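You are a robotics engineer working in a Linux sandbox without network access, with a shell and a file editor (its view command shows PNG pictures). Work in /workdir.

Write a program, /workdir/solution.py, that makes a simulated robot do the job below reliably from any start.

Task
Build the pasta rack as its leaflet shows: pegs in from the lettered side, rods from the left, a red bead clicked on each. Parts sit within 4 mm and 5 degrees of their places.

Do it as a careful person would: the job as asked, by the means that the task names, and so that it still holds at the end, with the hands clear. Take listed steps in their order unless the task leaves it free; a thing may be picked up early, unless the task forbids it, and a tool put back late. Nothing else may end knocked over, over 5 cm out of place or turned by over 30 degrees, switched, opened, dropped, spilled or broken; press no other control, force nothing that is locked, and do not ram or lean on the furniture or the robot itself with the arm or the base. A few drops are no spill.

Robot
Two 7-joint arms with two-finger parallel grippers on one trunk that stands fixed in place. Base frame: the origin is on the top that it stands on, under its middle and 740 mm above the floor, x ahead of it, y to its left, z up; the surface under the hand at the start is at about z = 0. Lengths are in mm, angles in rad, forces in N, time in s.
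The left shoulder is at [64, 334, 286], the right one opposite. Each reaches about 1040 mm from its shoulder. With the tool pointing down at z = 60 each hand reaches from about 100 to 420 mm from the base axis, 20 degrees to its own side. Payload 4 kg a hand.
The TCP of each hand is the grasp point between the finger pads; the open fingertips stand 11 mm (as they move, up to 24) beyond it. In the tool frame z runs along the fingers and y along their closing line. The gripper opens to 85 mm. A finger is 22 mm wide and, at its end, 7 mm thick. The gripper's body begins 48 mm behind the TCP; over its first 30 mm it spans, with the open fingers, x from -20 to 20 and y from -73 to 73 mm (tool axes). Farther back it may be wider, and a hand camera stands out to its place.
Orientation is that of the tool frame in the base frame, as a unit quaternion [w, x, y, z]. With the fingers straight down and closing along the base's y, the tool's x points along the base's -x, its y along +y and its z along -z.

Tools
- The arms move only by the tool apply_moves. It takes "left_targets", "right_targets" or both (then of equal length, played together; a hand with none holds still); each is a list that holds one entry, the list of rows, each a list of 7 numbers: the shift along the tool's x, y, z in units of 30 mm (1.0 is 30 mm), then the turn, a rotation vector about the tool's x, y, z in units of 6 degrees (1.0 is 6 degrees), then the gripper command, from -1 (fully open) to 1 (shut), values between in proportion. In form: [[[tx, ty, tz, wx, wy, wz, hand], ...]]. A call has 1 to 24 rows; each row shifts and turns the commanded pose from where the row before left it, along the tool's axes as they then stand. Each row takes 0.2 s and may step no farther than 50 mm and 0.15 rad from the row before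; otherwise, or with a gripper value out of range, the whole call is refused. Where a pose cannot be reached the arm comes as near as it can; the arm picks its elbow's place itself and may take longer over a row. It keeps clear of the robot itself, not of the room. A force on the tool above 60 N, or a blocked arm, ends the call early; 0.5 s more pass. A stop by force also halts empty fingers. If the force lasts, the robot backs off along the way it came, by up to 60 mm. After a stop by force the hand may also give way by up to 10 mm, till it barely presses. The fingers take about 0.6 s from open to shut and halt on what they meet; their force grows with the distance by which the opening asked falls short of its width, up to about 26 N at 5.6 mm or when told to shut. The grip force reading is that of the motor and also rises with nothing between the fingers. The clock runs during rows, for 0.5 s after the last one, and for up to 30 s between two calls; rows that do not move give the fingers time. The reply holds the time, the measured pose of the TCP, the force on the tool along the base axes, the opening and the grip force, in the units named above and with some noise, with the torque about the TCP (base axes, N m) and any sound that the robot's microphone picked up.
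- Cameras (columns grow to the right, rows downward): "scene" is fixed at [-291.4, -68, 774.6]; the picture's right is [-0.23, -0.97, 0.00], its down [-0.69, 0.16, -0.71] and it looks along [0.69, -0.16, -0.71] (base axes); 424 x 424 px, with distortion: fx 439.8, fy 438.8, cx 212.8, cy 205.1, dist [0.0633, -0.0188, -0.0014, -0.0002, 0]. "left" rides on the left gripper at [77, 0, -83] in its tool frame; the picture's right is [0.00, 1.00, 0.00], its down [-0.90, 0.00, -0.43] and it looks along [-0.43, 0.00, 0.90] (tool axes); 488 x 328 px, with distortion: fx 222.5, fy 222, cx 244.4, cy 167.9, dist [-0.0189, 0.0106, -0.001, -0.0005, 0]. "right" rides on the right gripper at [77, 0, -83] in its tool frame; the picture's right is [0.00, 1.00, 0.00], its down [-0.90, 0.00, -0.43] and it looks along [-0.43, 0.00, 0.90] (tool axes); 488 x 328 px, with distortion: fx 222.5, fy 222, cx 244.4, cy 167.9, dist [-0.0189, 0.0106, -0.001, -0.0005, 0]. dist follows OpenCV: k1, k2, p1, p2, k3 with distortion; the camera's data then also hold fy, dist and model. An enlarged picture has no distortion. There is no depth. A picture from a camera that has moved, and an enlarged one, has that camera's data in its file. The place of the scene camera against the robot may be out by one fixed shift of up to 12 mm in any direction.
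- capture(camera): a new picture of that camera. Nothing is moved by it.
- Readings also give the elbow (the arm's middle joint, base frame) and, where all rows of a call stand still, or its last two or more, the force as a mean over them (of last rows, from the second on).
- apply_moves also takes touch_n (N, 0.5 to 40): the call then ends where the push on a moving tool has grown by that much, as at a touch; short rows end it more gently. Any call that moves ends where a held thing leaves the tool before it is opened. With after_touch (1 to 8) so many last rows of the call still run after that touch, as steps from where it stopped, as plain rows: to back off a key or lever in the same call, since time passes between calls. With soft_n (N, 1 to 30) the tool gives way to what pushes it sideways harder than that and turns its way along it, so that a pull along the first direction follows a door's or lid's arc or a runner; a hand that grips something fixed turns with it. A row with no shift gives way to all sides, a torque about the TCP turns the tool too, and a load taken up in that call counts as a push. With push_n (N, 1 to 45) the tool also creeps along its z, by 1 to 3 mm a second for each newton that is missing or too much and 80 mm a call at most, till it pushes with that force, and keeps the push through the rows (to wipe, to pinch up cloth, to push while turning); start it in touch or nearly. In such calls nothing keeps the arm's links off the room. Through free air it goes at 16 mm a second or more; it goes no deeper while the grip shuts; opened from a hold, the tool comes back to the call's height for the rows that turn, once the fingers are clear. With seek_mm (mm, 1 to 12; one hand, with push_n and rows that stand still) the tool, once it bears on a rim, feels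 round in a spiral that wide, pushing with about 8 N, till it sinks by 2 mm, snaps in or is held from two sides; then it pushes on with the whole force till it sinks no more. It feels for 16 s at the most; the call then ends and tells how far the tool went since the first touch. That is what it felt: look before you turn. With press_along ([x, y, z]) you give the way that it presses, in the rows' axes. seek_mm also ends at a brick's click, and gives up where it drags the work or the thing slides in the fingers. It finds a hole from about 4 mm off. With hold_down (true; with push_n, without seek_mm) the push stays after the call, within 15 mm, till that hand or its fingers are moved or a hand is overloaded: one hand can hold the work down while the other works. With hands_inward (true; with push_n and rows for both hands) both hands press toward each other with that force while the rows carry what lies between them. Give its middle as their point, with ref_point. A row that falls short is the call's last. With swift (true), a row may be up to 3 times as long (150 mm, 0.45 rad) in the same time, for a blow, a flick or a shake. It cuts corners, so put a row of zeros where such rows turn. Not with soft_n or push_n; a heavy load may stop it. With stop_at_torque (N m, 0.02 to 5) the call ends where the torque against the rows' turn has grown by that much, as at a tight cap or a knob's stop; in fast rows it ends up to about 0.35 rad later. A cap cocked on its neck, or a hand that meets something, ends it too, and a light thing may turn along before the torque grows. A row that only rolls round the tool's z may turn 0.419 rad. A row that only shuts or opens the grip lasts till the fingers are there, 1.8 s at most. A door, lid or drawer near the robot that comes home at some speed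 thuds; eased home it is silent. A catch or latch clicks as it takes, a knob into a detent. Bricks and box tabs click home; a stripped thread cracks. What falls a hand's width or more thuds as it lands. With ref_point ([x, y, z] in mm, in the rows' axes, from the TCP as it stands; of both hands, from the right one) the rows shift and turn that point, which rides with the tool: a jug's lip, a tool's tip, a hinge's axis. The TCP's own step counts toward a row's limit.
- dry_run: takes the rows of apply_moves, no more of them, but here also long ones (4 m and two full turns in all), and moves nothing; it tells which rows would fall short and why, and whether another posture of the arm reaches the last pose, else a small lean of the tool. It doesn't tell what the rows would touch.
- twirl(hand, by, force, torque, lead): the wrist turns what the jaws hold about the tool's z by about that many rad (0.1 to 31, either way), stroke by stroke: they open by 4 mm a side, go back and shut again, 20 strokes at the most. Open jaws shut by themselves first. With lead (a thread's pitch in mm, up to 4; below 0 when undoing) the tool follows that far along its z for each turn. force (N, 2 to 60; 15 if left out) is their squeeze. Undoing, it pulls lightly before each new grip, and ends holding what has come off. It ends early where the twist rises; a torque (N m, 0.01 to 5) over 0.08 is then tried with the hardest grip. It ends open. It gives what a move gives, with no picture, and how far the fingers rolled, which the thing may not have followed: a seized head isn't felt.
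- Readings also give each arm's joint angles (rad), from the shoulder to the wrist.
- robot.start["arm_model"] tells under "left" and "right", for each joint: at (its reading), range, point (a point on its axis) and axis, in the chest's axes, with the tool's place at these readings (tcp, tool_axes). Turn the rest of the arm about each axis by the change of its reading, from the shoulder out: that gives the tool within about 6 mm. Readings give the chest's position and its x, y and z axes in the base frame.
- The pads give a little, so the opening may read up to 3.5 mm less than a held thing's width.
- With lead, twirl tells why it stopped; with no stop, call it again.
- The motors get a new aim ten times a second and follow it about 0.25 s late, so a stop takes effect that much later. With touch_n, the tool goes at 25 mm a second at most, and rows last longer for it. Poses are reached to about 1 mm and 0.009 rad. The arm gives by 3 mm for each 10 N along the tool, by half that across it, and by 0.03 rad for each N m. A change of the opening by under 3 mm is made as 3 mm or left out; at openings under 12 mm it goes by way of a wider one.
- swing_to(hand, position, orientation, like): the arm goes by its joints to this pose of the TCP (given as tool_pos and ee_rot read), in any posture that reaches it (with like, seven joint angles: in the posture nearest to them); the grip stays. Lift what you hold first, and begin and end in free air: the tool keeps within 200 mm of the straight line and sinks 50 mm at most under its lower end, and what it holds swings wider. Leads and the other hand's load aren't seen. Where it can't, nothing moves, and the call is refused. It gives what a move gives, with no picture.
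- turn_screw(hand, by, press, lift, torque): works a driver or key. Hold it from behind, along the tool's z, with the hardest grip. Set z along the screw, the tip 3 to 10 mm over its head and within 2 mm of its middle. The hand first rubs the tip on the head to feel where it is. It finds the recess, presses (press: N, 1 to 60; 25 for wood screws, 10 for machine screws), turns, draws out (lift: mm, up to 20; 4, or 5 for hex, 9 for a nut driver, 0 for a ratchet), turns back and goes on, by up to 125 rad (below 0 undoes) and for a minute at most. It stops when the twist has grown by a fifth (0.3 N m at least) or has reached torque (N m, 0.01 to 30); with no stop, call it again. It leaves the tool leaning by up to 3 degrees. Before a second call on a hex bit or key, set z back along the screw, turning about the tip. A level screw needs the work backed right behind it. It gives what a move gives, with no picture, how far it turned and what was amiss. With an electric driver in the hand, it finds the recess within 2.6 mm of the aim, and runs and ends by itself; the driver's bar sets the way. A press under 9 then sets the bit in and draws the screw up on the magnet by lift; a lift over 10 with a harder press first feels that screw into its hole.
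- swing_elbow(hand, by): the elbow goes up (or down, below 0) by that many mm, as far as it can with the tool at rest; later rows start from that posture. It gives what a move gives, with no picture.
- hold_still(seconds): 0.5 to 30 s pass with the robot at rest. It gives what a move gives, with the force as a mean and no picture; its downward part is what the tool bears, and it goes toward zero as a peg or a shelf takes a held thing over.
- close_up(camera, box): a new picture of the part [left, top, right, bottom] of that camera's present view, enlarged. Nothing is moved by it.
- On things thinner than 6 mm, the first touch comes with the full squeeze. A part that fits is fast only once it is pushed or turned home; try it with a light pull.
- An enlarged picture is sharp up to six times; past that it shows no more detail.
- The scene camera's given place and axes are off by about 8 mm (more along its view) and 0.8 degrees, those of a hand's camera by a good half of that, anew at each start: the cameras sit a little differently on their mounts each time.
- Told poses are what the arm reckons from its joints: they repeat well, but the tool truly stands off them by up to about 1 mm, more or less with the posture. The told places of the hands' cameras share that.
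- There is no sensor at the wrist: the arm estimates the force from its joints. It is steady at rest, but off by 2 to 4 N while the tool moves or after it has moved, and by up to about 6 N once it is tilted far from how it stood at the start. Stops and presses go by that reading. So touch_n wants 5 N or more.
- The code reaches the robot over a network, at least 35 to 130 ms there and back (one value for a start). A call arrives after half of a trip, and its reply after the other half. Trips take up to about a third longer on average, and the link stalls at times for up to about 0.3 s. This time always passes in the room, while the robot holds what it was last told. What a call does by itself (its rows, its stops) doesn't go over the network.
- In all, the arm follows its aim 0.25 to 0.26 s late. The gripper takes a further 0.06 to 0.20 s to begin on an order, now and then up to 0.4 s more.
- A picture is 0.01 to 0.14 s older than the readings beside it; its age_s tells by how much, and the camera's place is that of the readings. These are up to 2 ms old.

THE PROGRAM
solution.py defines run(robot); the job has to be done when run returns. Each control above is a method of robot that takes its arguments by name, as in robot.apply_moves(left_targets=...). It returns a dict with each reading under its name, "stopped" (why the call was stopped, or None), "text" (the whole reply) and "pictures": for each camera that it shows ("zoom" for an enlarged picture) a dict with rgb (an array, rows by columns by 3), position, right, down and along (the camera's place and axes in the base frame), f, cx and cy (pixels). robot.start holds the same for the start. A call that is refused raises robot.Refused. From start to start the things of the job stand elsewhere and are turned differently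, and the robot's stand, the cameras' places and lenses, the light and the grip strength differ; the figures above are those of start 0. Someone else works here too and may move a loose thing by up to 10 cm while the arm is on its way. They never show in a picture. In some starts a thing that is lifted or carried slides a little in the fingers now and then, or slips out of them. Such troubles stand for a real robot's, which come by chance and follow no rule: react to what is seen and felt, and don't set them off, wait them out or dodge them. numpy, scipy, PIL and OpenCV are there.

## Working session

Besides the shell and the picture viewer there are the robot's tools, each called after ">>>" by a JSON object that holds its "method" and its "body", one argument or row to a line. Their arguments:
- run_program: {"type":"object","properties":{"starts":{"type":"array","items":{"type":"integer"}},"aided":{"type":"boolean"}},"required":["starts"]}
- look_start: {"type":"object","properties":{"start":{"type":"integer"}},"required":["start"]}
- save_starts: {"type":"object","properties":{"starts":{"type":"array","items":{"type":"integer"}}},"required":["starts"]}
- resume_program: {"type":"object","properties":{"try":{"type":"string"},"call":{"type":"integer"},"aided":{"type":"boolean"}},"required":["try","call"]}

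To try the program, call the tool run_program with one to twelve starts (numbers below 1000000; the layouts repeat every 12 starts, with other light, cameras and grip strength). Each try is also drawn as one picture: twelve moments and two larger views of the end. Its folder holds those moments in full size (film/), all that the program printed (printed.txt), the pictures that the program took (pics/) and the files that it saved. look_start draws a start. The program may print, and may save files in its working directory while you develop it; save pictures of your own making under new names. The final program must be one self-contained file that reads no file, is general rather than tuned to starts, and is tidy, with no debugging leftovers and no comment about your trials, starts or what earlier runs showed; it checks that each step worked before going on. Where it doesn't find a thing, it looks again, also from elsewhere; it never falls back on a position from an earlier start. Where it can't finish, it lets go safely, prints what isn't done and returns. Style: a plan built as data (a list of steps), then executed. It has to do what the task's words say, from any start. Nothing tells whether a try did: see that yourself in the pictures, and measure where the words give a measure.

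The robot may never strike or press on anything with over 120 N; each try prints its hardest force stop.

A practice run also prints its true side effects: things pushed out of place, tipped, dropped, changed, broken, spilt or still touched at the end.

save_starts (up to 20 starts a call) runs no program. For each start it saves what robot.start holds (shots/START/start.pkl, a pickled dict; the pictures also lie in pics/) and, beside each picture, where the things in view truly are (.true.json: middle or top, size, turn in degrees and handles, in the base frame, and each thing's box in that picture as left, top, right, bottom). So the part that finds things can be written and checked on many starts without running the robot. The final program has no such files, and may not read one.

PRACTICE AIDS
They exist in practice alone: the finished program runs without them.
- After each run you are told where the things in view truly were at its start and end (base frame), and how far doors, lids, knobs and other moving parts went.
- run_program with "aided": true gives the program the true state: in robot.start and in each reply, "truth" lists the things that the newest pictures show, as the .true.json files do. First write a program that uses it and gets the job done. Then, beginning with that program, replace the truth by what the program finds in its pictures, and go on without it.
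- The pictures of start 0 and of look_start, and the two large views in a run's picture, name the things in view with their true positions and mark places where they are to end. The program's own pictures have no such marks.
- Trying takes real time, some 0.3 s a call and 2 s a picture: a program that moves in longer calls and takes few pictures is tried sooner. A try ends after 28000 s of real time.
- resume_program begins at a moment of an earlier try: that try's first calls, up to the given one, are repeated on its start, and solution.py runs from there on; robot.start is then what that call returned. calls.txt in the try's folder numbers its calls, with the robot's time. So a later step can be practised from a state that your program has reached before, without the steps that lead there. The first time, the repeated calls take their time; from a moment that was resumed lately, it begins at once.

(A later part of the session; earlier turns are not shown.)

```bash
cd /workdir; cat src/j_fit.py
```

```text
# ------------------------------------------------------------------ fitting the parts

NUDGES = ((0, 0), (0, 0), (2, 0), (-2, 0), (0, 1.3), (0, -1.3), (3.5, 0), (-3.5, 0))
FOOT_STAYS = (2, 2, 0, 0, 0, 1)
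POST_SWAYS = (0.5, 0.5, 0.5, 0.8, 0.8, 1)
BAR_SWAYS = (3, 3, 0.8, 0.7, 0.7, 1.2)
SEATED = {"post": (0.5, 0.5, 1.5, 0.8, 0.8, 1), "peg": (0.8, 0.8, 2, 1, 1, 0), "bar": BAR_SWAYS,
          "rod": (1, 1, 3, 0.6, 1.2, 0), "bead": (1, 1, 2, 1, 1, 0)}
ROD_SAG = (52, 56, 88, 94, 116, 122), (0, -2.6, -2.6, 0, 0, 2.7)
ROD_STRAYS, CREEP = (3, 3, 3, 0.5, 1.2, 0.5), 15.0


def look_alike(H, slid, pinch, lens):
    """A held rod's pose if it had slid so far, and swung just so that its tip shows at the same place in the hand's camera."""
    tip = carry(H, ROD_SHAFT * Z)
    across = np.cross(Y, tip - lens[:3, 3])
    swung = -slid * (H[:3, 2] @ across) / (np.cross(Y, tip + slid * H[:3, 2] - pinch[:3, 3]) @ across)
    return pinch @ turn(Y, np.degrees(swung)) @ inv(pinch) @ H @ shift(z=slid)


def hanging(middle, behind):
    """The pose of a rod whose head is so far behind the middle of its hole in the left bar."""
    return middle @ turn(Y, np.interp(behind, *ROD_SAG)) @ shift(z=-behind)


class Fitter:
    """Brings a held part into its seat on the rack."""

    def __init__(self, worker):
        self.worker, self.rig, self.planner = worker, worker.rig, worker.planner
        self.rack = {}
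        self.seats = {step.name: step.seat for step in FITTINGS}

    def seat(self, step):
        """Where a part belongs, going by where its mates were last seen."""
        mates = [self.rack[name].T for name in step.mates]
        nominal = self.rack["foot"].T @ step.seat
        if step.kind == "bar":
            return mates[0] @ shift(z=POST_LENGTH - BAR_SINK)
        if step.kind in ("rod", "bead"):
            left, right = (self.hole(step, side + " cross bar")[:3, 3] for side in HANDS)
            hole, x = (left, -SOCKET_X) if step.kind == "rod" else (right, SOCKET_X)
            return facing(hole, right - left, nominal[:3, 0]) @ shift(z=step.seat[0, 3] - x + BAR_SIDE)
        return nominal

    def goal(self, step, hand, short=0.0):
        """The tool's pose that holds the part so far short of its seat."""
        return self.seat(step) @ pose(-step.way * short) @ inv(self.rig.load[hand][1])

    def short(self, step, hand):
        """How far the held part is from its seat, along its way in."""
        return -(inv(self.seat(step)) @ self.rig.sighted(hand) @ self.rig.load[hand][1])[:3, 3] @ step.way

    def approach(self, step, hand, grasp):
        """Brings a held part before its seat, spun as little as may be from what was planned."""
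        rig, (part, H) = self.rig, self.rig.load[hand]
        choices = [(spin, inv(H @ spin)) for spin in sorted(alike(step.kind, pose()), key=lambda spin: -spin[0, 0])]
        if np.less(apart(inv(H), grasp.G), (3, 4)).all():
            choices.insert(1, (pose(), grasp.G))
        for spin, G in choices:
            way = self.planner.fit_way(step, hand, grasp._replace(G=G), self.seat(step), rig.things, list(self.rack.values()), rig.fixed(hand))
            if way:
                break
        else:
            raise Trouble("no way to the seat of the %s" % step.name)
        rig.load[hand], self.worker.grasped[hand] = (part, H @ spin), self.worker.grasped[hand] @ spin
        rig.travel(way)
        if step.kind == "peg":
            self.worker.mind_ground(hand, way.poses[0][:3, 3])
        return way

    def eye_socket(self, step, hand):
        """Holds the part before its socket and measures both."""
        rig, foot = self.rig, self.rack["foot"]
        rig.slide(hand, self.goal(step, hand, step.depth + STANDOFF[step.kind]), step=10)
        view = rig.look(hand, carry(foot.T, [(step.seat[0, 3] + x, y, z) for x in (-30, 30) for y in (-50, 35) for z in (18, 80)]))
        if not self.worker.measure(view, foot, FOOT_STAYS):
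            raise Trouble("the foot is not where it was")
        self.worker.measure_held(hand, view)

    def eye_post(self, step, hand):
        """Holds the bar beside the top of its post and measures both."""
        rig, post = self.rig, self.rack[step.mates[0]]
        top = post.T @ shift(z=POST_LENGTH)
        marks = carry(top, [(x, y, z) for x in (-12, 12) for y in (-18, 18) for z in (0, -30)])
        above = self.goal(step, hand, step.depth + 15)
        beside = [moved(above, top[:3, :2] @ (x * np.sign(step.seat[0, 3]), y)) for x in (48, 62) for y in range(-90, 91, 15)]
        rig.slide(hand, max(beside, key=lambda T: rig.would_see(hand, carry(inv(T), marks), rig.opening(hand), rig.load[hand]).sum()
                            - apart(T, above)[0] / 200), step=15)
        view = rig.look(hand, marks, 20)
        if not self.worker.measure(view, post, POST_SWAYS, self.rack["foot"].T @ self.seats[step.mates[0]]):
            raise Trouble("the %s is not where it was" % step.mates[0])
        self.worker.measure_held(hand)
        rig.slide(hand, self.goal(step, hand, step.depth + 12), step=12)

    def before(self, step, hand, short, nudge):
        """Brings the part's leading end into line, so far short of its seat, but for a nudge across and along the closing line."""
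        rig, goal, way = self.rig, self.goal(step, hand, short), self.seat(step)[:3, 2]
        lead = carry(rig.load[hand][1], {"peg": PEG_SHANK, "rod": ROD_SHAFT}.get(step.kind, 0) * Z)
        across = unit(np.cross(way, goal[:3, 1])) if abs(way @ goal[:3, 1]) < 0.7 else goal[:3, 0]
        return rig.settle(hand, moved(goal, nudge[0] * across + nudge[1] * np.cross(across, way)), lead)

    def at_home(self, step, hand):
        """Whether a held bar has gone onto its post, rather than given way in the fingers."""
        self.worker.measure_held(hand)
        return self.short(step, hand) < 4 and apart(self.seat(step), self.rig.sighted(hand) @ self.rig.load[hand][1])[1] < 4

    def sink(self, step, hand, trail):
        """Lowers a post or bar gently into its seat, and starts afresh where it meets the rim."""
        rig, eye = self.rig, self.eye_socket if step.kind == "post" else self.eye_post
        for nudge in NUDGES:
            eye(step, hand)
            way = self.seat(step)[:3, :3] @ step.way
            start = self.before(step, hand, step.depth + 3, nudge)
            for touch in (9, 14):
                rig.slide(hand, moved(start, way * (step.depth + 7)), step=3, touch_n=touch)
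                short = self.short(step, hand)
                note("sink %.1f" % short, rig, hand)
                if not 2 <= short <= step.depth - 4:
                    break
            if short < 8 if step.kind == "post" else short < 2 and self.at_home(step, hand):
                return
            rig.slide(hand, moved(start, -way * 9), step=6)
        raise Trouble("the %s does not go in" % step.name)

    def track(self, hand):
        foot = self.rack["foot"]
        return self.see_foot(self.rig.look(hand, carry(foot.T, corners(foot.shape)), 40))

    def see_foot(self, view):
        """Measures the foot in a view; what stands on it is taken to have moved with it."""
        foot = self.rack["foot"]
        was = foot.T
        seen = self.worker.measure(view, foot, FOOT_STAYS)
        for name, part in self.rack.items():
            followed = foot.T @ inv(was) @ part.T
            strays = [np.linalg.norm(T[:3, 3] - (foot.T @ self.seats.get(name, pose()))[:3, 3]) for T in (followed, part.T)]
            part.T = followed if part is not foot and strays[0] < strays[1] + 1 else part.T
        return seen

    def hole(self, step, name):
        return self.rack[name].T @ shift(-BAR_SIDE, step.seat[1, 3], BAR_HOLE_Z)

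    def eye_bar(self, hand, name, more=np.zeros((0, 3))):
        """Measures a cross bar in a picture that also shows some more points."""
        bar = self.rack[name]
        view = self.rig.look(hand, np.vstack([carry(bar.T, corners(bar.shape)), more]), 25)
        if not self.worker.measure(view, bar, BAR_SWAYS, self.rack["foot"].T @ self.seats[name], BAR_HOLE_Z * Z):
            raise Trouble("the %s is not where it was" % name)
        return view

    def mouth(self, step):
        """How far a peg or rod is from its seat when its tip reaches the hole."""
        if step.kind == "peg":
            return step.depth
        return ROD_SHAFT - (inv(self.seat(step)) @ self.hole(step, step.mates[0]))[2, 3]

    def eye_hole(self, step, hand):
        """Measures what the held peg or rod is to go into."""
        if step.kind == "rod":
            return self.eye_bar(hand, step.mates[0], carry(self.seat(step), [(0, 0, ROD_SHAFT - self.mouth(step) - 50)]))
        if not self.track(hand):
            raise Trouble("the foot is not where it was")

    def eye_rod(self, step, hand, own, avoid):
        """Measures the held rod against its bar, in the hand's own view and from aside with the other hand's camera."""
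        rig, helper, name = self.rig, other(hand), step.mates[0]
        bar, hole, (rod, H) = self.rack[name], self.hole(step, name), rig.load[hand]
        rod.T = rig.sighted(hand) @ H
        marks = np.vstack([carry(rod.T, [(0, 0, ROD_SHAFT), (0, 0, ROD_SHAFT - 35)]), carry(bar.T, [(0, y, BAR_HEIGHT) for y in (-105, 105)])])

        def dislike(axes, along):
            x, y, z = (along @ hole[:3, :3]).T
            return 3 * abs(abs(y) - 0.75) + abs(x) + 100 * ((x < -0.55) | (abs(y) < 0.45))

        if not rig.watch(helper, marks, (240, 300), slopes=(30, 40, 55), avoid=avoid, dislike=dislike):
            return
        aside = rig.look(helper, np.vstack([carry(bar.T, corners(bar.shape)), marks]), 25)
        aside.slack = Loose(pose(), (3, 3, 3, 0.3, 0.3, 0.3))
        sight = Sight(aside, bar.shape, lambda: aside.of(bar.T), self.worker.screens(aside, bar))
        matched, tool = fit([sight], [aside.slack]), rig.sighted(hand)
        note("aside", "bar", sight, aside.slack, matched)

        def sights(loose):
            return [Sight(view, rod.shape, lambda view=view: view.of(tool @ loose.T), self.worker.screens(view, rod)) for view in (own, aside)]

        pinch = self.worker.pinch[hand]
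        guesses = [(0.02 * abs(pitch), Loose(H, ROD_STRAYS, pinch, (0, 0, 0, 0, pitch, 0))) for pitch in (0, -1.5, 1.5, -3, 3)]
        guesses += [(0.04, Loose(look_alike(H, slid, pinch, rig.lens[hand]), ROD_STRAYS, pinch)) for slid in (-4, 4, -8, 8, -13, 13)]
        held, result = best_fit(sights, guesses, 0.8)
        note("own", "rod", sights(held)[0], held, result); note("aside", "rod", sights(held)[1], held, result)
        note("tip shift", carry(inv(hole) @ tool @ held.T, ROD_SHAFT * Z) - carry(inv(hole) @ tool @ H, ROD_SHAFT * Z))
        if matched.good and result.good:
            rig.load[hand], self.worker.grasped[hand] = (rod, held.T), held.T

    def upright(self, step, hand):
        """Measures what a peg or rod is going into, and tells whether that still stands as it should."""
        try:
            self.eye_hole(step, hand)
        except Trouble:
            return False
        return abs(self.rack[step.mates[0]].T[2, 0]) < np.radians(1.8)

    def advance(self, step, hand, start):
        """Pushes a peg or rod in from 3 mm before its hole, and tells whether it went in or pushed the rack along."""
        way, stride, inside = self.seat(step)[:3, 2], 15, -3
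        for _ in range(8):
            start = moved(start, stride * way)
            self.rig.slide(hand, start, step=4, touch_n=10)
            note("pushed", self.rig, hand); step.kind == "peg" and note("other", self.rig.force(other(hand)))
            if not self.upright(step, hand):
                return False
            short = self.short(step, hand)
            note("inside", np.array([inside + stride, self.mouth(step) - short, short]))
            if self.mouth(step) - short < inside + stride - 6.5:
                return False
            if short < 1.5 or stride < 8:
                return short < 6
            inside = self.mouth(step) - short
            stride = min(short, 42 if inside > 18 else 13)
        return False

    def thread(self, step, hand, trail):
        """Feeds a peg or rod into its hole. The rack is too light for the arm to feel a miss, so the camera watches."""
        rig = self.rig
        for attempt, nudge in enumerate(NUDGES):
            if step.action == "thread" or attempt:
                self.track(hand)
            rig.slide(hand, rig.trimmed(hand, self.goal(step, hand, self.mouth(step) + STANDOFF[step.kind])), step=6, touch_n=10)
            view = self.eye_hole(step, hand)
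            as_taken = self.worker.measure_held(hand, view, step.action == "feed")
            if step.kind == "rod" and (attempt == 1 or not as_taken):
                self.eye_rod(step, hand, view, rig.body(hand, trail[::2]))
            start = self.before(step, hand, self.mouth(step) + 3, nudge)
            if self.advance(step, hand, start):
                return
            rig.slide(hand, moved(start, -9 * self.seat(step)[:3, 2]), step=4)
            self.eye_hole(step, hand)
        raise Trouble("%s does not go into the %s" % (step.name, step.mates[0]))

    def steady(self, post, helper, avoid):
        """Has the helper's shut fingertips bear down on a post, and tells whether there is a way to.

        The arm gives twice as much along the tool as across it, so it moves aslant to push straight down.
        """
        rig = self.rig
        way = self.planner.pressing(helper, facing(carry(post.T, POST_LENGTH * Z), -Z, X), rig.things, avoid)
        if way:
            rig.grip(helper, 0)
            rig.travel(way)
            at = rig.trimmed(helper, way.poses[1])
            down = unit(-Z - at[:3, 2] * at[2, 2])
            rig.slide(helper, moved(at, -7 * down), step=10)
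            if rig.slide(helper, moved(at, 7 * down), step=1.5, touch_n=7):
                note("touched", rig, helper)
                rig.play({helper: rig.rows(helper, [rig.aim[helper]], 5, 6)}, push_n=20, hold_down=True, press_along=(down @ at[:3, :3]).tolist())
            note("steadied", rig, helper)
        return bool(way)

    def pin(self, step, hand, trail):
        """Threads a peg and pushes it home, while the other hand keeps the light foot from sliding."""
        rig, helper = self.rig, other(hand)
        self.track(hand)
        steadied = self.steady(self.rack[step.mates[1]], helper, rig.body(hand, trail[::2]))
        try:
            self.thread(step, hand, trail)
            rig.slide(hand, moved(rig.aim[hand], 5 * self.seat(step)[:3, 2]), step=1.5, touch_n=7)
            note("home", rig, hand); note("   other", rig, helper)
        finally:
            if steadied:
                rig.slide(helper, moved(rig.aim[helper], 40 * Z), step=6)

    def hang(self, step):
        """Reckons with a partly threaded rod's hanging askew in the left bar, and gives the pose of the hole's middle."""
        rod, middle = self.rack[step.name], self.seat(step._replace(seat=self.seats[step.name])) @ shift(z=BAR_SIDE)
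        rod.T = hanging(middle, -(inv(middle) @ rod.T)[2, 3])
        return middle

    def regrip(self, step):
        """Grips a half threaded rod beyond the left bar."""
        rig, rod = self.rig, self.rack[step.name]
        middle = self.hang(step)
        found = self.planner.feeding(rod, self.seat(step), rig.things)
        if not found:
            raise Trouble("no way to feed %s home" % step.name)
        way, grasp = found
        hand = way.hand
        rig.grip(hand, grasp.opening)
        rig.travel(way)
        rig.call("hold_still", seconds=0.5)
        view = rig.look(hand, carry(rod.T, [(0, 0, ROD_SHAFT + 10), (0, 0, ROD_SHAFT - 100)]), 25)
        if not self.worker.measure(view, rod, (0, 1, 2, 1, 0, 0), rod.T, carry(inv(rod.T), middle[:3, 3]), ASKEW):
            raise Trouble("%s is not where it was" % step.name)
        at = rig.trimmed(hand, rod.T @ grasp.G)
        rig.slide(hand, moved(at, 25 * Z), step=15)
        if rig.slide(hand, at, step=5, touch_n=10):
            rig.slide(hand, moved(at, 55 * Z))
            raise Trouble("the fingers met something on their way to %s" % step.name)
        self.worker.close(hand, rod, grasp)
        return way, grasp

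    def back(self, step, helper, avoid):
        """Sets the helper's shut fingertips against the rod's head, far enough to take up the left post's play."""
        rig, rod, feed = self.rig, self.rack[step.mates[0]], step._replace(kind="rod", seat=self.seats[step.mates[0]])
        way = self.planner.pressing(helper, rod.T @ shift(z=-ROD_HEAD), rig.things, avoid)
        if not way:
            raise Trouble("no way to hold %s against its bead" % step.mates[0])
        G = inv(rod.T) @ way.poses[1]
        rig.grip(helper, 0)
        rig.travel(way)
        rig.call("hold_still", seconds=0.5)
        self.eye_bar(helper, "left cross bar")
        rod.T = self.seat(feed)
        rod.T = rod.T @ shift(z=max((inv(rod.T) @ self.rack["foot"].T @ feed.seat)[2, 3] + 3, 0.5))
        rig.slide(helper, rig.trimmed(helper, rod.T @ shift(z=-15) @ G), step=10)
        rig.slide(helper, rig.trimmed(helper, rod.T @ G), step=3, touch_n=8)
        note("backed", rig, helper)
        self.eye_bar(helper, "left cross bar")

    def press(self, step, hand):
        """Presses a bead that sits on its rod's tip till it snaps, while the other hand holds its ground; tells whether it did."""
        rig, helper, along = self.rig, other(hand), self.seat(step)[:3, 2]
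        ground = rig.tool(helper)[:3, 3]
        for _ in range(14):
            if "snap" in rig.heard or rig.force(hand) @ along > 45 or self.short(step, hand) < -9:
                break
            yielded = np.clip((ground - rig.tool(helper)[:3, 3]) @ along, -1.2, 1.2)
            rig.play({h: rig.rows(h, [moved(rig.aim[h], along * (sign * 1.5 + yielded))], 5, 2) for h, sign in ((hand, -1), (helper, 1))})
            note("press %.1f" % self.short(step, hand), rig, hand); note("   other", rig, helper)
        snapped = "snap" in rig.heard
        rig.play({h: rig.rows(h, [moved(rig.aim[h], along * (along @ (rig.tool(h) - rig.aim[h])[:3, 3]))], 5, 3) for h in HANDS})
        note("eased %.1f" % self.short(step, hand), rig, hand)
        return snapped

    def click(self, step, hand, trail):
        """Sets a bead on its rod's tip and presses it home against the other hand's fingertips."""
        rig, helper, rod = self.rig, other(hand), self.rack[step.mates[0]]
        as_taken = rig.load[hand][1]
        self.track(hand)
        self.back(step, helper, rig.body(hand, trail[::2]))
        try:
            for nudge in NUDGES:
                rig.slide(hand, self.goal(step, hand, step.depth + STANDOFF["bead"]), step=10)
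                self.worker.measure_held(hand, self.eye_bar(hand, "right cross bar"))
                if not np.less(apart(rig.load[hand][1], as_taken), (3, 8)).all():
                    raise Trouble("%s has shifted in the fingers" % step.name)
                clear = carry(inv(self.seat(step)) @ rod.T, ROD_SHAFT * Z)[2] + 5
                start, rig.heard = self.before(step, hand, clear, nudge), ""
                rig.slide(hand, moved(start, (2 - clear) * self.seat(step)[:3, 2]), step=2, touch_n=6)
                note("set %.1f of %.1f" % (self.short(step, hand), clear - 5), rig, hand)
                if self.short(step, hand) < clear - 14 and self.press(step, hand):
                    return
            raise Trouble("%s does not click home" % step.name)
        finally:
            rig.slide(helper, moved(rig.aim[helper], -35 * rod.T[:3, 2]), step=12)

    def lacks(self, step):
        """How far a fitted part is from its seat, along its way in."""
        return -(inv(self.seat(step)) @ self.rack[step.name].T)[:3, 3] @ step.way

    def crept_back(self, step, view):
        """Tells whether a view shows that a fed rod has crept back from its seat, and if so notes where it is."""
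        rod, middle = self.rack[step.name], self.seat(step) @ shift(z=BAR_SIDE)
        screens = self.worker.screens(view, rod)
        guesses = [(0.15 * (out > CREEP), Loose(hanging(middle, BAR_SIDE + out), (2, 2, 3, 0.6 + 3 * abs(side), 1.2, 0), middle, (0, 0, 0, 3 * side, 0, 0)))
                   for out in range(0, 130, 10) for side in ((0,) if out < step.depth else (0, -1, 1))]
        loose, result = best_fit(lambda loose: [Sight(view, rod.shape, lambda: view.of(loose.T), screens)], guesses, 0.7)
        crept = (inv(self.seat(step)) @ loose.T)[2, 3] < -CREEP and result.count > 50 and result.support + result.weakest > 1.3
        note("creep", "rod", Sight(view, rod.shape, lambda: view.of(loose.T), screens), loose, result); note("creep", (crept, (inv(self.seat(step)) @ loose.T)[2, 3].round(1)))
        if crept:
            rod.T = loose.T
        return crept

    def see_part(self, step, view):
        """Measures a fitted part in a view, and tells whether it shows in its seat, or a rod at least in the left bar."""
        part, seat, pivot = self.rack[step.name], self.seat(step), np.zeros(3)
        if step.kind == "bar":
            seat, pivot = self.rack["foot"].T @ step.seat, BAR_HOLE_Z * Z
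        if step.action == "thread":
            middle = self.hang(step)
            seat, pivot = part.T, (inv(part.T) @ middle)[:3, 3]
        seen = self.worker.measure(view, part, SEATED[step.kind], seat, pivot)
        note("seated " + step.name, (seen, untwist(inv(self.seat(step)) @ part.T), untwist(inv(self.rack["foot"].T @ step.seat) @ part.T)))
        if step.kind not in ("post", "bar"):
            part.T = seat @ shift(z=np.clip((inv(seat) @ part.T)[2, 3], -2, 2) * (step.action != "thread"))
        return seen is not None and step.action == "feed" and self.crept_back(step, view) or seen

    def back_out(self, step, hand):
        """Draws a held part clear of its seat, if it is in it; a rod that was being fed goes back halfway."""
        rig, seat = self.rig, self.seat(step)
        clear = ROD_SHAFT - ROD_FIRST if step.action == "feed" else (self.mouth(step) if step.kind == "rod" else step.depth) + 25
        inside = clear - self.short(step, hand)
        if inside > 0 and np.linalg.norm(carry(inv(seat) @ rig.sighted(hand) @ rig.load[hand][1], np.zeros(3))[:2]) < 15:
            rig.slide(hand, moved(rig.aim[hand], -inside * seat[:3, :3] @ step.way), step=4, touch_n=15)
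```

```bash
cd /workdir; cat src/f_plan.py
```

```text
# ------------------------------------------------------------------ the plan

Step = namedtuple("Step", "name kind action seat way depth mates", defaults=(None, None, None, ()))
ROD_FIRST, ROD_LEAD = 122.0, 62.0


def leaflet_steps():
    """The steps in the leaflet's order.

    Each gives a part's seat in the foot's frame, its way in (in its own frame), how far that goes,
    and the parts that it goes onto. A rod is threaded halfway, and fed home with a new grip.
    """
    sides, bars = (("left", -SOCKET_X), ("right", SOCKET_X)), ("left cross bar", "right cross bar")
    bar_z = SOCKET_FLOOR + POST_LENGTH - BAR_SINK
    rod_z, face = bar_z + BAR_HOLE_Z, SOCKET_X + BAR_SIDE
    steps = [Step(side + " post", "post", "sink", shift(x, 0, SOCKET_FLOOR), -Z, SOCKET_TOP - SOCKET_FLOOR, ("foot",)) for side, x in sides]
    steps += [Step(side + " peg", "peg", "pin", facing((x, -SOCKET_SIDE, PEG_Z), Y, Z), Z, PEG_SHANK, ("foot", side + " post"))
              for side, x in sides]
    steps += [Step(side + " cross bar", "bar", "sink", shift(x, 0, bar_z), -Z, BAR_SINK, (side + " post",)) for side, x in sides]
    for n, y in enumerate(BAR_HOLES, 1):
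        home = facing((-face, y, rod_z), X, Z)
        steps += [Step("rod %d" % n, "rod", "thread", home @ shift(z=ROD_FIRST - ROD_SHAFT), Z, ROD_FIRST, bars[:1]),
                  Step("rod %d" % n, "rod", "feed", home, Z, ROD_SHAFT - 2 * SOCKET_X, bars[1:])]
    steps += [Step("bead %d" % n, "bead", "click", facing((ROD_SHAFT - face - BEAD_SINK, y, rod_z), X, Z), -Z, BEAD_SINK, ("rod %d" % n,))
              for n, y in enumerate(BAR_HOLES, 1)]
    return steps


FITTINGS = leaflet_steps()
PLAN = [Step("look at the table", None, "survey"), Step("foot", "foot", "stand"), *FITTINGS, Step("last look", None, "check")]


# ------------------------------------------------------------------ grasps

Grasp = namedtuple("Grasp", "G width opening tilt cost")
Grip = namedtuple("Grip", "closing width depth points")

GRIPS = {"foot": [Grip(X, 42, 16, [(x, 0, 39) for x in (-SOCKET_X, SOCKET_X)])],
         "post": [Grip(closing, width, 12, [(0, 0, z) for z in (100, 75, 130, 165, 45, 195)]) for closing, width in ((Y, 30), (X, 18))],
         "bar": [Grip(X, 28, 14, [(0, y, 30) for y in (0, -12, 12)]), Grip(Z, 43, 12, [(0, y, 21.5) for y in (-45, 45)])],
         "peg": [Grip(Y, 16, 6, [(0, 0, -14)])],
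         "rod": [Grip(Y, 10, 9, [(0, 0, z) for z in (124, 165, 22, 240)])],
         "bead": [Grip(Y, 22, 9, [(0, 0, 12)])]}
SYMMETRY = {"foot": 1, "post": 2, "bar": 2, "peg": 18, "rod": 18, "bead": 18}
RESTING = {"foot": pose(), "post": facing((0, 0, 9), X, Z), "bar": pose(), "bead": pose(),
           "peg": facing((0, 0, 8), X, Z), "rod": facing((0, 0, 10), X, Z)}
TILTS = (0, 15, -15, 27, -27, 38, -38, 47, -47, 55, -55)
BEST_TILT = {"post": 45, "peg": 30, "bar": 15, "rod": 55, "bead": 0}
GAPE, HEAD_ROOM, ROD_DIP = 12.0, 1.5, 1.06
STANDOFF = {"post": 12.0, "peg": 8.0, "bar": 12.0, "rod": 9.0, "bead": 30.0}
LANDMARKS = {"post": [(0, 0, -30)], "bar": [(0, -105, BAR_HEIGHT), (0, 105, BAR_HEIGHT)], "bead": [(0, 0, -28)],
             "peg": [(0, 0, PEG_SHANK + 8), (0, 0, PEG_SHANK - 10), (0, -35, 8), (0, 35, 8)],
             "rod": [(0, -20, ROD_SHAFT + 8), (0, 0, ROD_SHAFT), (0, 20, ROD_SHAFT + 8)]}


def alike(kind, T):
    """The poses in which a part is just as it is in T."""
    return [T @ turn(Z, 360 * k / SYMMETRY[kind]) for k in range(SYMMETRY[kind])]


def can_roll(kind, T):
    return SYMMETRY[kind] > 2 and abs(T[2, 2]) < 0.5


def squared(kind, T):
    """T, or for a round part that lies on its side the like pose whose x points up."""
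    return facing(T[:3, 3], T[:3, 2], Z) if can_roll(kind, T) else T


def leaning(point, down, toward, tilt, camera, depth, width):
    """The tool's pose with its fingers leaning from down to toward and pinching the point.

    Their lowest corner lies depth beyond the point; camera tells on which side that is.
    """
    sine, cosine, sign = np.sin(np.radians(abs(tilt))), np.cos(np.radians(tilt)), np.sign(tilt) or 1
    z, x = cosine * down + sign * sine * toward, cosine * toward - sign * sine * down
    behind = depth * sine / cosine
    ahead = min(depth * cosine / max(sine, 1e-6), 22 / cosine - behind)
    corner = np.array(point, float) + depth * down - sign * (ahead - behind) / 2 * toward
    return facing(corner + sign * 11 * x - tip_reach(width) * z, z, camera * x)


def grasps(kind, T, roll=0):
    """The ways to take a part that rests at T, with the tool's pose in the part's squared frame, rolled about its z."""
    T, middle, found = squared(kind, T), Thing(kind, pose()).middle, []
    up = np.round(T[2, :3])
    for closing, width, depth, points in GRIPS[kind]:
        if closing @ up != 0:
            continue
        balls, boxes = hand_balls(width + GAPE), placed_boxes(SHAPES[kind], pose())
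        lowest = 2 + (width / 2 + GAPE / 2 + 5) * np.sin(np.radians(abs(roll)))
        for point, tilt, camera in itertools.product(points, TILTS, (1, -1)):
            G = leaning(point, -up, np.cross(up, closing), tilt, camera, min(depth, carry(T, point)[2] - lowest), width)
            if point[2] < 0:
                G = moved(G, -max(carry(G, balls[:, :3])[balls[:, 3] < 4, 2].max() + 3.8 + HEAD_ROOM, 0) * Z)
            if min(box_gaps(box, carry(G, balls[:, :3]), balls[:, 3]).min() for box in boxes) > 1:
                cost = np.linalg.norm((point - middle) * (1 - up ** 2)) / 100 + abs(roll) / 8
                found.append(Grasp(turn(Z, roll) @ G, width, width + GAPE, abs(tilt), cost))
    return found


def shy(kind, T, grasp):
    """A grasp that needs less room beside the part: it opens less, and takes a flat-sided part by its upper half."""
    rise = 0 if SHAPES[kind].rounds else 7
    return grasp._replace(G=moved(grasp.G, rise * np.round(T[2, :3])), opening=grasp.width + GAPE * 2 / 3, cost=grasp.cost + 1.5)


def tippings(kind, T):
    """Grasps that lean so that a part can be set down a quarter turn on, each with a pose in which it then rests."""
    up, (middle, half), found = np.round(squared(kind, T)[2, :3]), SHAPES[kind].boxes[0], []
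    for (closing, width, depth, _), side, camera in itertools.product(GRIPS[kind], (1, -1), (1, -1)):
        if closing @ up == 0:
            down = side * np.cross(up, closing)
            z, rest = unit(down - up), inv(facing((0, 0, 0), -down, closing))
            beyond = min(depth, (half[closing == 0].min() - 1.5) * np.sqrt(2) - 11)
            G = facing(middle + (beyond - tip_reach(width)) * z, z, camera * np.cross(closing, z))
            found += [(Grasp(G, width, width + GAPE, 45, 0), rest)] * np.allclose(rest, squared(kind, rest))
    return found


def lift(thing):
    """The way up from the table for a thing; it slants outward where the trunk overhangs that."""
    balls = filling_balls((thing, thing.T))
    overhung = ball_gaps(balls[:, :3] * (1, 1, 0), balls[:, 3], TRUNK[:6] * (1, 1, 0, 1)).min() < 8
    return 70 * Z + 25 * overhung * unit(thing.middle * (1, 1, 0))


def tool_path(step, seat, G):
    """The tool's poses from before the entry to the seat, and back off the seated part."""
    before = seat @ pose(-step.way * (step.depth + STANDOFF[step.kind] + 20))
    return [before @ G, seat @ G, seat @ G @ shift(z=-45)]


class Planner:
    """Chooses hands, grasps and places for the rig."""

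    def __init__(self, rig):
        self.rig = rig

    def in_sight(self, hand, kind, grasp):
        """Whether the hand's camera sees what it must while it fits a part held like that."""
        load = (Thing(kind, pose()), inv(grasp.G)) if kind == "post" else None
        shows = self.rig.would_see(hand, carry(inv(grasp.G), LANDMARKS[kind]), grasp.width, load)
        return shows.any() if kind == "bar" else shows.all()

    def fittings(self, step, target, rest, things):
        """Likely ways to fit a part that rests like that: (cost, hand, grasp, seat), best first."""
        found, seats = [], alike(step.kind, target)
        for hand in HANDS:
            if step.kind == "bead" and not self.pressing(other(hand), target @ shift(z=BEAD_SINK - ROD_SHAFT - ROD_HEAD), things):
                continue
            spaces = {}
            for grasp in grasps(step.kind, rest):
                if not self.in_sight(hand, step.kind, grasp):
                    continue
                paths = np.array([tool_path(step, seat, grasp.G) for seat in seats])
                stretch = self.rig.arms[hand].stretch(paths).max(1)
                good = np.nonzero((stretch < 1) & (paths[:, 0, 2, 2] < 0.3))[0]
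                if len(good):
                    if grasp.width not in spaces:
                        spaces[grasp.width] = self.rig.space(hand, grasp.width + GAPE / 2, things=things)
                    room = spaces[grasp.width].tool_clearance(paths[good].reshape(-1, 4, 4)).reshape(-1, 3).min(1)
                    cost = stretch[good] + np.maximum(8 - room, 0) / 8 + abs(grasp.tilt - BEST_TILT[step.kind]) / 25
                    cost += grasp.cost / 2 + (1 + paths[good, 0, 2, 2]) / 2
                    found += [(c, hand, grasp, seats[k]) for c, k, r in zip(cost, good, room) if r > 0.5]
        return sorted(found, key=lambda entry: entry[0])

    def fit_way(self, step, hand, grasp, seat, things, rack, partner=NO_BALLS):
        load = (Thing(step.kind, seat), inv(grasp.G))
        path = tool_path(step, seat, grasp.G)
        way = self.rig.way(hand, path[:2], self.rig.space(hand, grasp.width, load, things, rack, partner))
        bare = self.rig.space(hand, grasp.width + GAPE / 2, things=things, partner=partner)
        return way and self.rig.way(hand, path[1:], bare, way.trail[-1:]) and way

    def pick_way(self, hand, thing, T, grasp, things):
        """The way down to a thing that lies at T and up again with it."""
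        at = T @ grasp.G
        space = self.rig.space(hand, grasp.opening, things=[t for t in things if t is not thing], partner=self.rig.fixed(hand))
        if self.rig.arms[hand].stretch(at) < 1 and space.tool_clearance([at])[0] > 0:
            for back in (-at[:3, 2] * 55 + 25 * Z, 70 * Z):
                way = self.rig.way(hand, [moved(at, back), at, moved(at, lift(Thing(thing.kind, T)))], space)
                if way:
                    return way
        return None

    def lies(self, thing):
        square = squared(thing.kind, thing.T)
        return [T for T in alike(thing.kind, square) if T[2, :3] @ square[2, :3] > 0.999]

    def direct(self, step, target, thing, things, rack, tries=4):
        """The best way to take the thing from where it lies straight to its seat: (cost, pick, its pose, grasp), or None."""
        things, found, picks = [t for t in things if t is not thing], [], {}
        options = [(cost + self.rig.arms[hand].stretch(T @ grasp.G), hand, grasp, seat, k, T)
                   for cost, hand, grasp, seat in self.fittings(step, target, thing.T, things)
                   for k, T in enumerate(self.lies(thing))]
        failed = set()
        for cost, hand, grasp, seat, k, T in sorted(options, key=lambda option: option[0]):
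            if (hand, id(grasp), id(seat)) in failed:
                continue
            if (hand, id(grasp), k) not in picks:
                picks[hand, id(grasp), k] = self.pick_way(hand, thing, T, grasp, things)
            pick = picks[hand, id(grasp), k]
            way = pick and self.fit_way(step, hand, grasp, seat, things, rack, self.rig.fixed(hand))
            if way:
                spun = inv(target) @ seat
                found.append((cost + (pick.cost + way.cost) / 2, pick, T @ inv(spun), grasp._replace(G=spun @ grasp.G)))
            elif pick:
                failed.add((hand, id(grasp), id(seat)))
            if len(found) == tries:
                break
        return min(found, key=lambda entry: entry[0], default=None)

    def feeding(self, rod, target, things):
        """The way to grip a half threaded rod near its tip and feed it home, with the grasp; or None."""
        rig, ways = self.rig, []
        things = [t for t in things if t is not rod]
        for hand, tilt, roll in itertools.product(HANDS, (42, 35, 27), (0, 12, -12)):
            grasp = Grasp(turn(Z, roll) @ leaning((0, 0, ROD_SHAFT - ROD_LEAD), -X, Z, tilt, 1, 9, 10), 10, 10 + GAPE, tilt, 0)
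            at, home = rod.T @ grasp.G, target @ grasp.G
            space = rig.space(hand, grasp.opening, things=things, partner=rig.fixed(hand))
            way = rig.way(hand, [moved(at, 55 * Z), at, home, moved(home, 55 * Z)], space)
            ways += [(way.cost + abs(roll) / 12 + (42 - tilt) / 15, way, grasp)] if way else []
        return min(ways, key=lambda entry: entry[0])[1:] if ways else None

    def pressing(self, hand, end, things, avoid=NO_BALLS):
        """The way for shut fingertips to press on a part's end, along the z of its pose; or None."""
        rig = self.rig
        things = [t for t in things if t.kind != "rod" or np.linalg.norm(carry(t.T, -ROD_HEAD * Z) - end[:3, 3]) > 20]
        space = rig.space(hand, 0, things=things, partner=np.vstack([rig.fixed(hand), avoid]))
        leans = [(lean, roll) for lean in (0, 25, -25, 40, -40, 55, -55) for roll in range(0, 360, 20)]
        poses = np.array([end @ turn(Z, roll) @ shift(z=-3.8) @ turn(Y, lean) @ shift(7.5 * np.sign(lean), 0, 3.5 - tip_reach(0))
                          for lean, roll in leans])
        stretch = np.maximum(*(rig.arms[hand].stretch(pose(-way * end[:3, 2]) @ poses) for way in (0, 40)))
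        costs, ways = stretch + np.abs(leans)[:, 0] / 80 + (1 + poses[:, 2, 2]) / 2, []
        for k in np.argsort(costs):
            back = moved(poses[k], -35 * end[:3, 2])
            if stretch[k] < 1 and rig.would_see(hand, carry(inv(back) @ end, [(0, 0, 0), (0, 0, 15)]), 0).all():
                way = rig.way(hand, [back, moved(poses[k], -3 * end[:3, 2])], space)
                ways += [way._replace(poses=[back, poses[k]], cost=way.cost + 2 * costs[k])] if way else []
            if len(ways) == 4:
                break
        return min(ways, key=lambda way: way.cost, default=None)

    def dragging(self, rack, T):
        """The way to grip a post low down and slide the rack till its foot stands at T: (way, post, grasp), or None."""
        rig, change, found = self.rig, T @ inv(rack[0].T), []
        others = [thing for thing in rig.things if thing not in rack]
        then = others + [Thing(part.kind, change @ part.T) for part in rack]
        for post, hand in itertools.product((part for part in rack if part.kind == "post"), HANDS):
            for grasp, spin in itertools.product(grasps("post", pose()), alike("post", pose())):
                grasp = grasp._replace(G=spin @ grasp.G)
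                at, to = post.T @ grasp.G, change @ post.T @ grasp.G
                if grasp.G[2, 3] > 120 or rig.arms[hand].stretch(np.array([at, to])).max() > 1:
                    continue
                changes = np.array([glide(at, to, share) @ inv(at) for share in np.linspace(0, 1, 8)])
                gaps = np.min([self.gaps(part, changes @ part.T, others) for part in rack if part.kind in ("foot", "bar")], 0)
                if gaps.min() < min(gaps[0] - 3, 5):
                    continue
                way = first = rig.way(hand, [at @ shift(z=-55), at], rig.space(hand, grasp.opening))
                for poses, things in (([at, to], others), ([to, to @ shift(z=-55)], then)):
                    way = way and rig.way(hand, poses, rig.space(hand, grasp.opening, things=things), way.trail[-1:])
                found += [(first.cost + way.cost + grasp.G[2, 3] / 100 - grasp.width / 12, first, post, grasp)] if way else []
        return min(found, key=lambda entry: entry[0])[1:] if found else None

    def picks(self, thing, things, count=6, choices=None):
        """For each hand, some of the plainest ways to pick a thing up: (cost, way, pose, grasp)."""
        found, rolls = [], (0, 12, -12) if can_roll(thing.kind, thing.T) else (0,)
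        if not choices:
            choices = [grasp for roll in rolls for grasp in grasps(thing.kind, thing.T, roll)]
            choices += [grasp._replace(G=shift(y=y) @ grasp.G, cost=abs(y) / 15) for grasp in choices
                        if thing.kind == "bar" and grasp.cost < 0.1 for y in (-45, 45, -70, 70)]
            choices += [shy(thing.kind, thing.T, grasp) for grasp in choices if grasp.tilt < 30 and thing.kind != "foot"]
        for hand in HANDS:
            options = [(self.rig.arms[hand].stretch(T @ grasp.G) + grasp.tilt / 40 + grasp.cost, T, grasp)
                       for grasp in choices for T in self.lies(thing)[::3]]
            ways = ((cost, self.pick_way(hand, thing, T, grasp, things), T, grasp)
                    for cost, T, grasp in sorted(options, key=lambda option: option[0]))
            found += itertools.islice(((cost + way.cost / 2, way, T, grasp) for cost, way, T, grasp in ways if way), count)
        return sorted(found, key=lambda entry: entry[0])

    def gaps(self, thing, poses, things):
        """How far the thing, at each pose, would be from the things, the robot's stands and the table's edges."""
        balls = filling_balls((thing, pose()))
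        centres, radii = balls[:, :3] @ poses[:, :3, :3].transpose(0, 2, 1) + poses[:, None, :3, 3], balls[:, 3]
        gaps = [box_gaps(box, centres, radii) for box in boxes_of(t for t in things if t is not thing)]
        gaps += [np.linalg.norm(centres[..., :2] - ball[:2], axis=-1) - ball[3] - radii - 15
                 for ball in (*TRUNK[:6], *(arm.column[0] for arm in self.rig.arms.values()))]
        gaps += [offset - centres @ normal - radii - 25 for normal, offset in self.rig.walls + self.rig.edges]
        return np.min(gaps, axis=0).min(1)

    def put_way(self, hand, thing, T, grasp, things):
        """The way to set a thing down at T, or just above that if the fingertips would touch the table first."""
        at, others, balls = T @ grasp.G, [t for t in things if t is not thing], hand_balls(grasp.opening)
        at, partner = moved(at, np.clip((balls[:, 3] - carry(at, balls[:, :3])[:, 2]).max(), 0, 4) * Z), self.rig.fixed(hand)
        way = self.rig.way(hand, [moved(at, 70 * Z), at], self.rig.space(hand, grasp.opening, things=others, partner=partner))
        laden = self.rig.space(hand, grasp.width, (thing, inv(grasp.G)), others, partner=partner)
        return way if way and laden.clearance(way.trail[:1])[0] > 0 else None

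    def spots(self, thing, T, keep_clear):
        """Free places on the table for a thing that rests as it does at T, and a cost for each."""
        if thing.kind == "rod":
            T = turn(unit(np.cross(Z, T[:3, 2])), ROD_DIP + np.degrees(np.arcsin(T[2, 2]))) @ T
        rest = moved(T, -np.r_[Thing(thing.kind, T).middle[:2], Thing(thing.kind, T).bottom])
        poses = np.array([on_table(x, y, yaw) @ rest for x in range(60, 760, 45) for y in range(-720, 721, 45)
                          for yaw in range(0, 360, 30)])
        gaps = self.gaps(thing, poses, self.rig.things + keep_clear)
        return poses[gaps > 25], np.maximum(70 - gaps[gaps > 25], 0) / 45

    def detour(self, thing, keep_clear, finals=None, suits=lambda T: True, picks=None, rest=None):
        """A way to set the thing down where it suits: (pick, its pose, grasp, new pose), or None.

        finals lists the (hand, grasp) by which it should be easy to take from there; rest tells how it is to lie, if not as now.
        """
        options = []
        for cost, pick, T, grasp in picks or self.picks(thing, self.rig.things):
            poses, costs = self.spots(thing, T if rest is None else rest, keep_clear)
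            stretch = self.rig.arms[pick.hand].stretch(poses @ grasp.G)
            onward = np.min([self.rig.arms[hand].stretch(poses @ final.G) for hand, final in finals], 0) if finals else 0 * stretch
            costs = cost + costs + 2 * stretch + 2 * onward + np.linalg.norm(poses[:, :3, 3] - T[:3, 3], axis=1) / 500
            costs += 0.3 * (1 - (poses[:, :3, :3] * T[:3, :3]).sum((1, 2)) / 3) + self.rig.random.random(len(poses)) * 0.3
            good = np.nonzero((stretch < 1) & (onward < 1))[0]
            options += [(costs[k], pick, T, grasp, poses[k]) for k in good[np.argsort(costs[good])[:25]]]
        for cost, pick, T, grasp, spot in sorted(options, key=lambda option: option[0])[:80]:
            if self.put_way(pick.hand, thing, spot, grasp, self.rig.things) and suits(spot):
                return pick, T, grasp, spot
        return None

    def staging(self, step, target, thing, things, rack, keep_clear, picks=None, rest=None):
        """A detour after which the thing can go straight to its seat, among the things that will be there then."""
        others = [t for t in things if t is not thing]
        fittings = self.fittings(step, target, thing.T if rest is None else rest, others)
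        finals = list({id(grasp): (hand, grasp) for _, hand, grasp, _ in fittings}.values())
        return finals and self.detour(thing, keep_clear, finals, lambda T: self.direct(step, target, Thing(thing.kind, T), others, rack, 1),
                                      picks, rest)


# ------------------------------------------------------------------ choosing where to build

def site(foot, margin=0):
    """The room on the table that the foot and the work on its pegs need."""
    shape = Shape().bulk((0, 0, 30), (300 + 2 * margin, 130 + 2 * margin, 60))
    for x in (-SOCKET_X, SOCKET_X):
        shape.bulk((x, -95, 30), (50 + 2 * margin, 70 + 2 * margin, 60))
    return Thing("site", foot, shape)


def rack_before(step, foot):
    """The rack as it should stand on a foot at that pose when a step begins."""
    earlier = itertools.takewhile(lambda s: s is not step, FITTINGS)
    return {"foot": Thing("foot", foot), **{s.name: Thing(s.kind, foot @ s.seat) for s in earlier}}


class Rehearsal:
    """Plays the job through in thought, to find a place for the foot at which all steps can be done."""

    def __init__(self, planner, foot):
        self.planner, self.rig, self.foot = planner, planner.rig, foot
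        self.fixed = [thing for thing in self.rig.things if thing.kind in ("leaflet", "rest")]
        self.parts = [thing for thing in self.rig.things if thing is not foot and thing not in self.fixed]

    def stage(self, step, T, parts):
        """The things on the table and the rack's parts when a step begins, with those of the loose parts that are still left."""
        rack = rack_before(step, T)
        later = {s.kind for s in FITTINGS if s.name not in rack}
        return self.fixed + list(rack.values()) + [part for part in parts if part.kind in later], list(rack.values())

    def uncovered(self, T):
        return [part for part in self.parts if overlap(part, site(T)) < -10]

    def feasible(self, step, T):
        """Whether the step can be done at all with the foot at T."""
        target, (things, rack) = T @ step.seat, self.stage(step, T, [])
        if step.action == "feed":
            return bool(self.planner.feeding(rack[-1], target, things))
        return any(self.planner.fit_way(step, hand, grasp, seat, things, rack)
                   for _, hand, grasp, seat in self.planner.fittings(step, target, RESTING[step.kind], things)[:60])

    def effort(self, T):
        """A cost for doing the job with the foot at T, which counts the parts that must be moved or regripped."""
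        total, spare = 0, self.uncovered(T)
        for kind in STANDOFF:
            steps = [step for step in FITTINGS if step.kind == kind and step.action != "feed"]
            for step, part in itertools.zip_longest(steps, [part for part in spare if part.kind == kind]):
                found = part and self.planner.direct(step, T @ step.seat, part, *self.stage(step, T, spare), 1)
                total += min(found[0], 7) if found else 10
        return total

    def ways_to_move(self, T, picks):
        things, rack = self.stage(FITTINGS[0], T, self.uncovered(T))
        return [(cost + put.cost / 2, pick, lie, grasp) for cost, pick, lie, grasp in picks
                for put in [self.planner.put_way(pick.hand, rack[0], T, grasp, things)] if put]

    def clearing(self, T):
        """The next part that is in the way of a rack at T, or would be shut in by it, with a detour for it; or None."""
        spare = self.uncovered(T)
        for part in self.parts:
            step = [step for step in FITTINGS if step.kind == part.kind and step.action != "feed"][-1]
            things, rack = self.stage(step, T, spare)
            looming = self.fixed + rack + [Thing(t.kind, moved(t.T, 25 * Z)) for t in rack if t.kind == "bar"]
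            if part not in spare or not self.planner.picks(part, looming, 1):
                detour = self.planner.staging(step, T @ step.seat, part, things, rack, [site(T, 50)]) or self.planner.detour(part, [site(T, 80)])
                if detour:
                    return part, detour
        return None

    def places(self):
        """Free places for the foot, first those across the robot's front that cover few parts and turn their left to the rods."""
        poses = np.array([on_table(x, y, yaw) for x in range(180, 520, 30) for y in range(-330, 331, 30) for yaw in range(0, 360, 10)
                          if abs(np.cos(np.radians(yaw))) < 0.8])
        stays = self.fixed + [part for part in self.parts if part.kind == "rod"]
        poses = poses[self.planner.gaps(site(pose()), poses, stays) > 20]
        rods = np.mean([part.middle for part in self.parts if part.kind == "rod"], 0)
        costs = 6 * poses[:, 0, 0] ** 2 + ((poses[:, :2, 3] - (340, 0)) ** 2 / (120 ** 2, 220 ** 2)).sum(1)
        costs += np.linalg.norm(poses[:, :3, 3] - 300 * poses[:, :3, 0] - rods, axis=1) / 300
        for part in self.parts:
            points = (np.linalg.inv(poses)[:, None] @ np.insert(carry(part.T, corners(part.shape)), 3, 1, 1)[..., None])[..., :2, 0]
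            costs += 0.5 * ((points.min(1) < (160, 75)) & (points.max(1) > (-160, -110))).all(1)
        while np.isfinite(costs.min()):
            T = poses[costs.argmin()]
            costs[costs.argmin()] = np.inf
            costs += 1.5 * np.exp(-((poses[:, :2, 3] - T[:2, 3]) ** 2).sum(1) / 50 ** 2 - ((poses[:, :2, 0] - T[:2, 0]) ** 2).sum(1) / 0.25 ** 2)
            yield T

    def best_place(self):
        """Where the foot should stand; the steps must stay feasible if it creeps a little from there."""
        picks, found, hardest = self.planner.picks(self.foot, self.fixed, 12), [], list(FITTINGS[::-1])
        for count, T in enumerate(itertools.chain([self.foot.T], itertools.islice(self.places(), 400))):
            if len(found) >= 5 or found and count > 80:
                break
            if count and not self.ways_to_move(T, picks):
                continue
            for creep in ((0, 0, 0), (8, 8, 1.5), (-8, -8, -1.5)):
                failed = next((k for k, step in enumerate(hardest) if not self.feasible(step, T @ on_table(*creep))), None)
                if failed is not None:
                    hardest.insert(0, hardest.pop(failed))
                    break
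            if failed is None or any(creep):
                found.append((self.effort(T) + (T[1, 3] / 130) ** 2 + 6 * (count > 0) + 20 * (failed is not None), T))
            note("site", (count, untwist(T)[[0, 1, 5]].round(), hardest[0].name if failed is not None else "", creep, found[-1][0] if found and found[-1][1] is T else None, len(self.parts) - len(self.uncovered(T))))
        return min(found, key=lambda entry: entry[0])[1] if found else None
```

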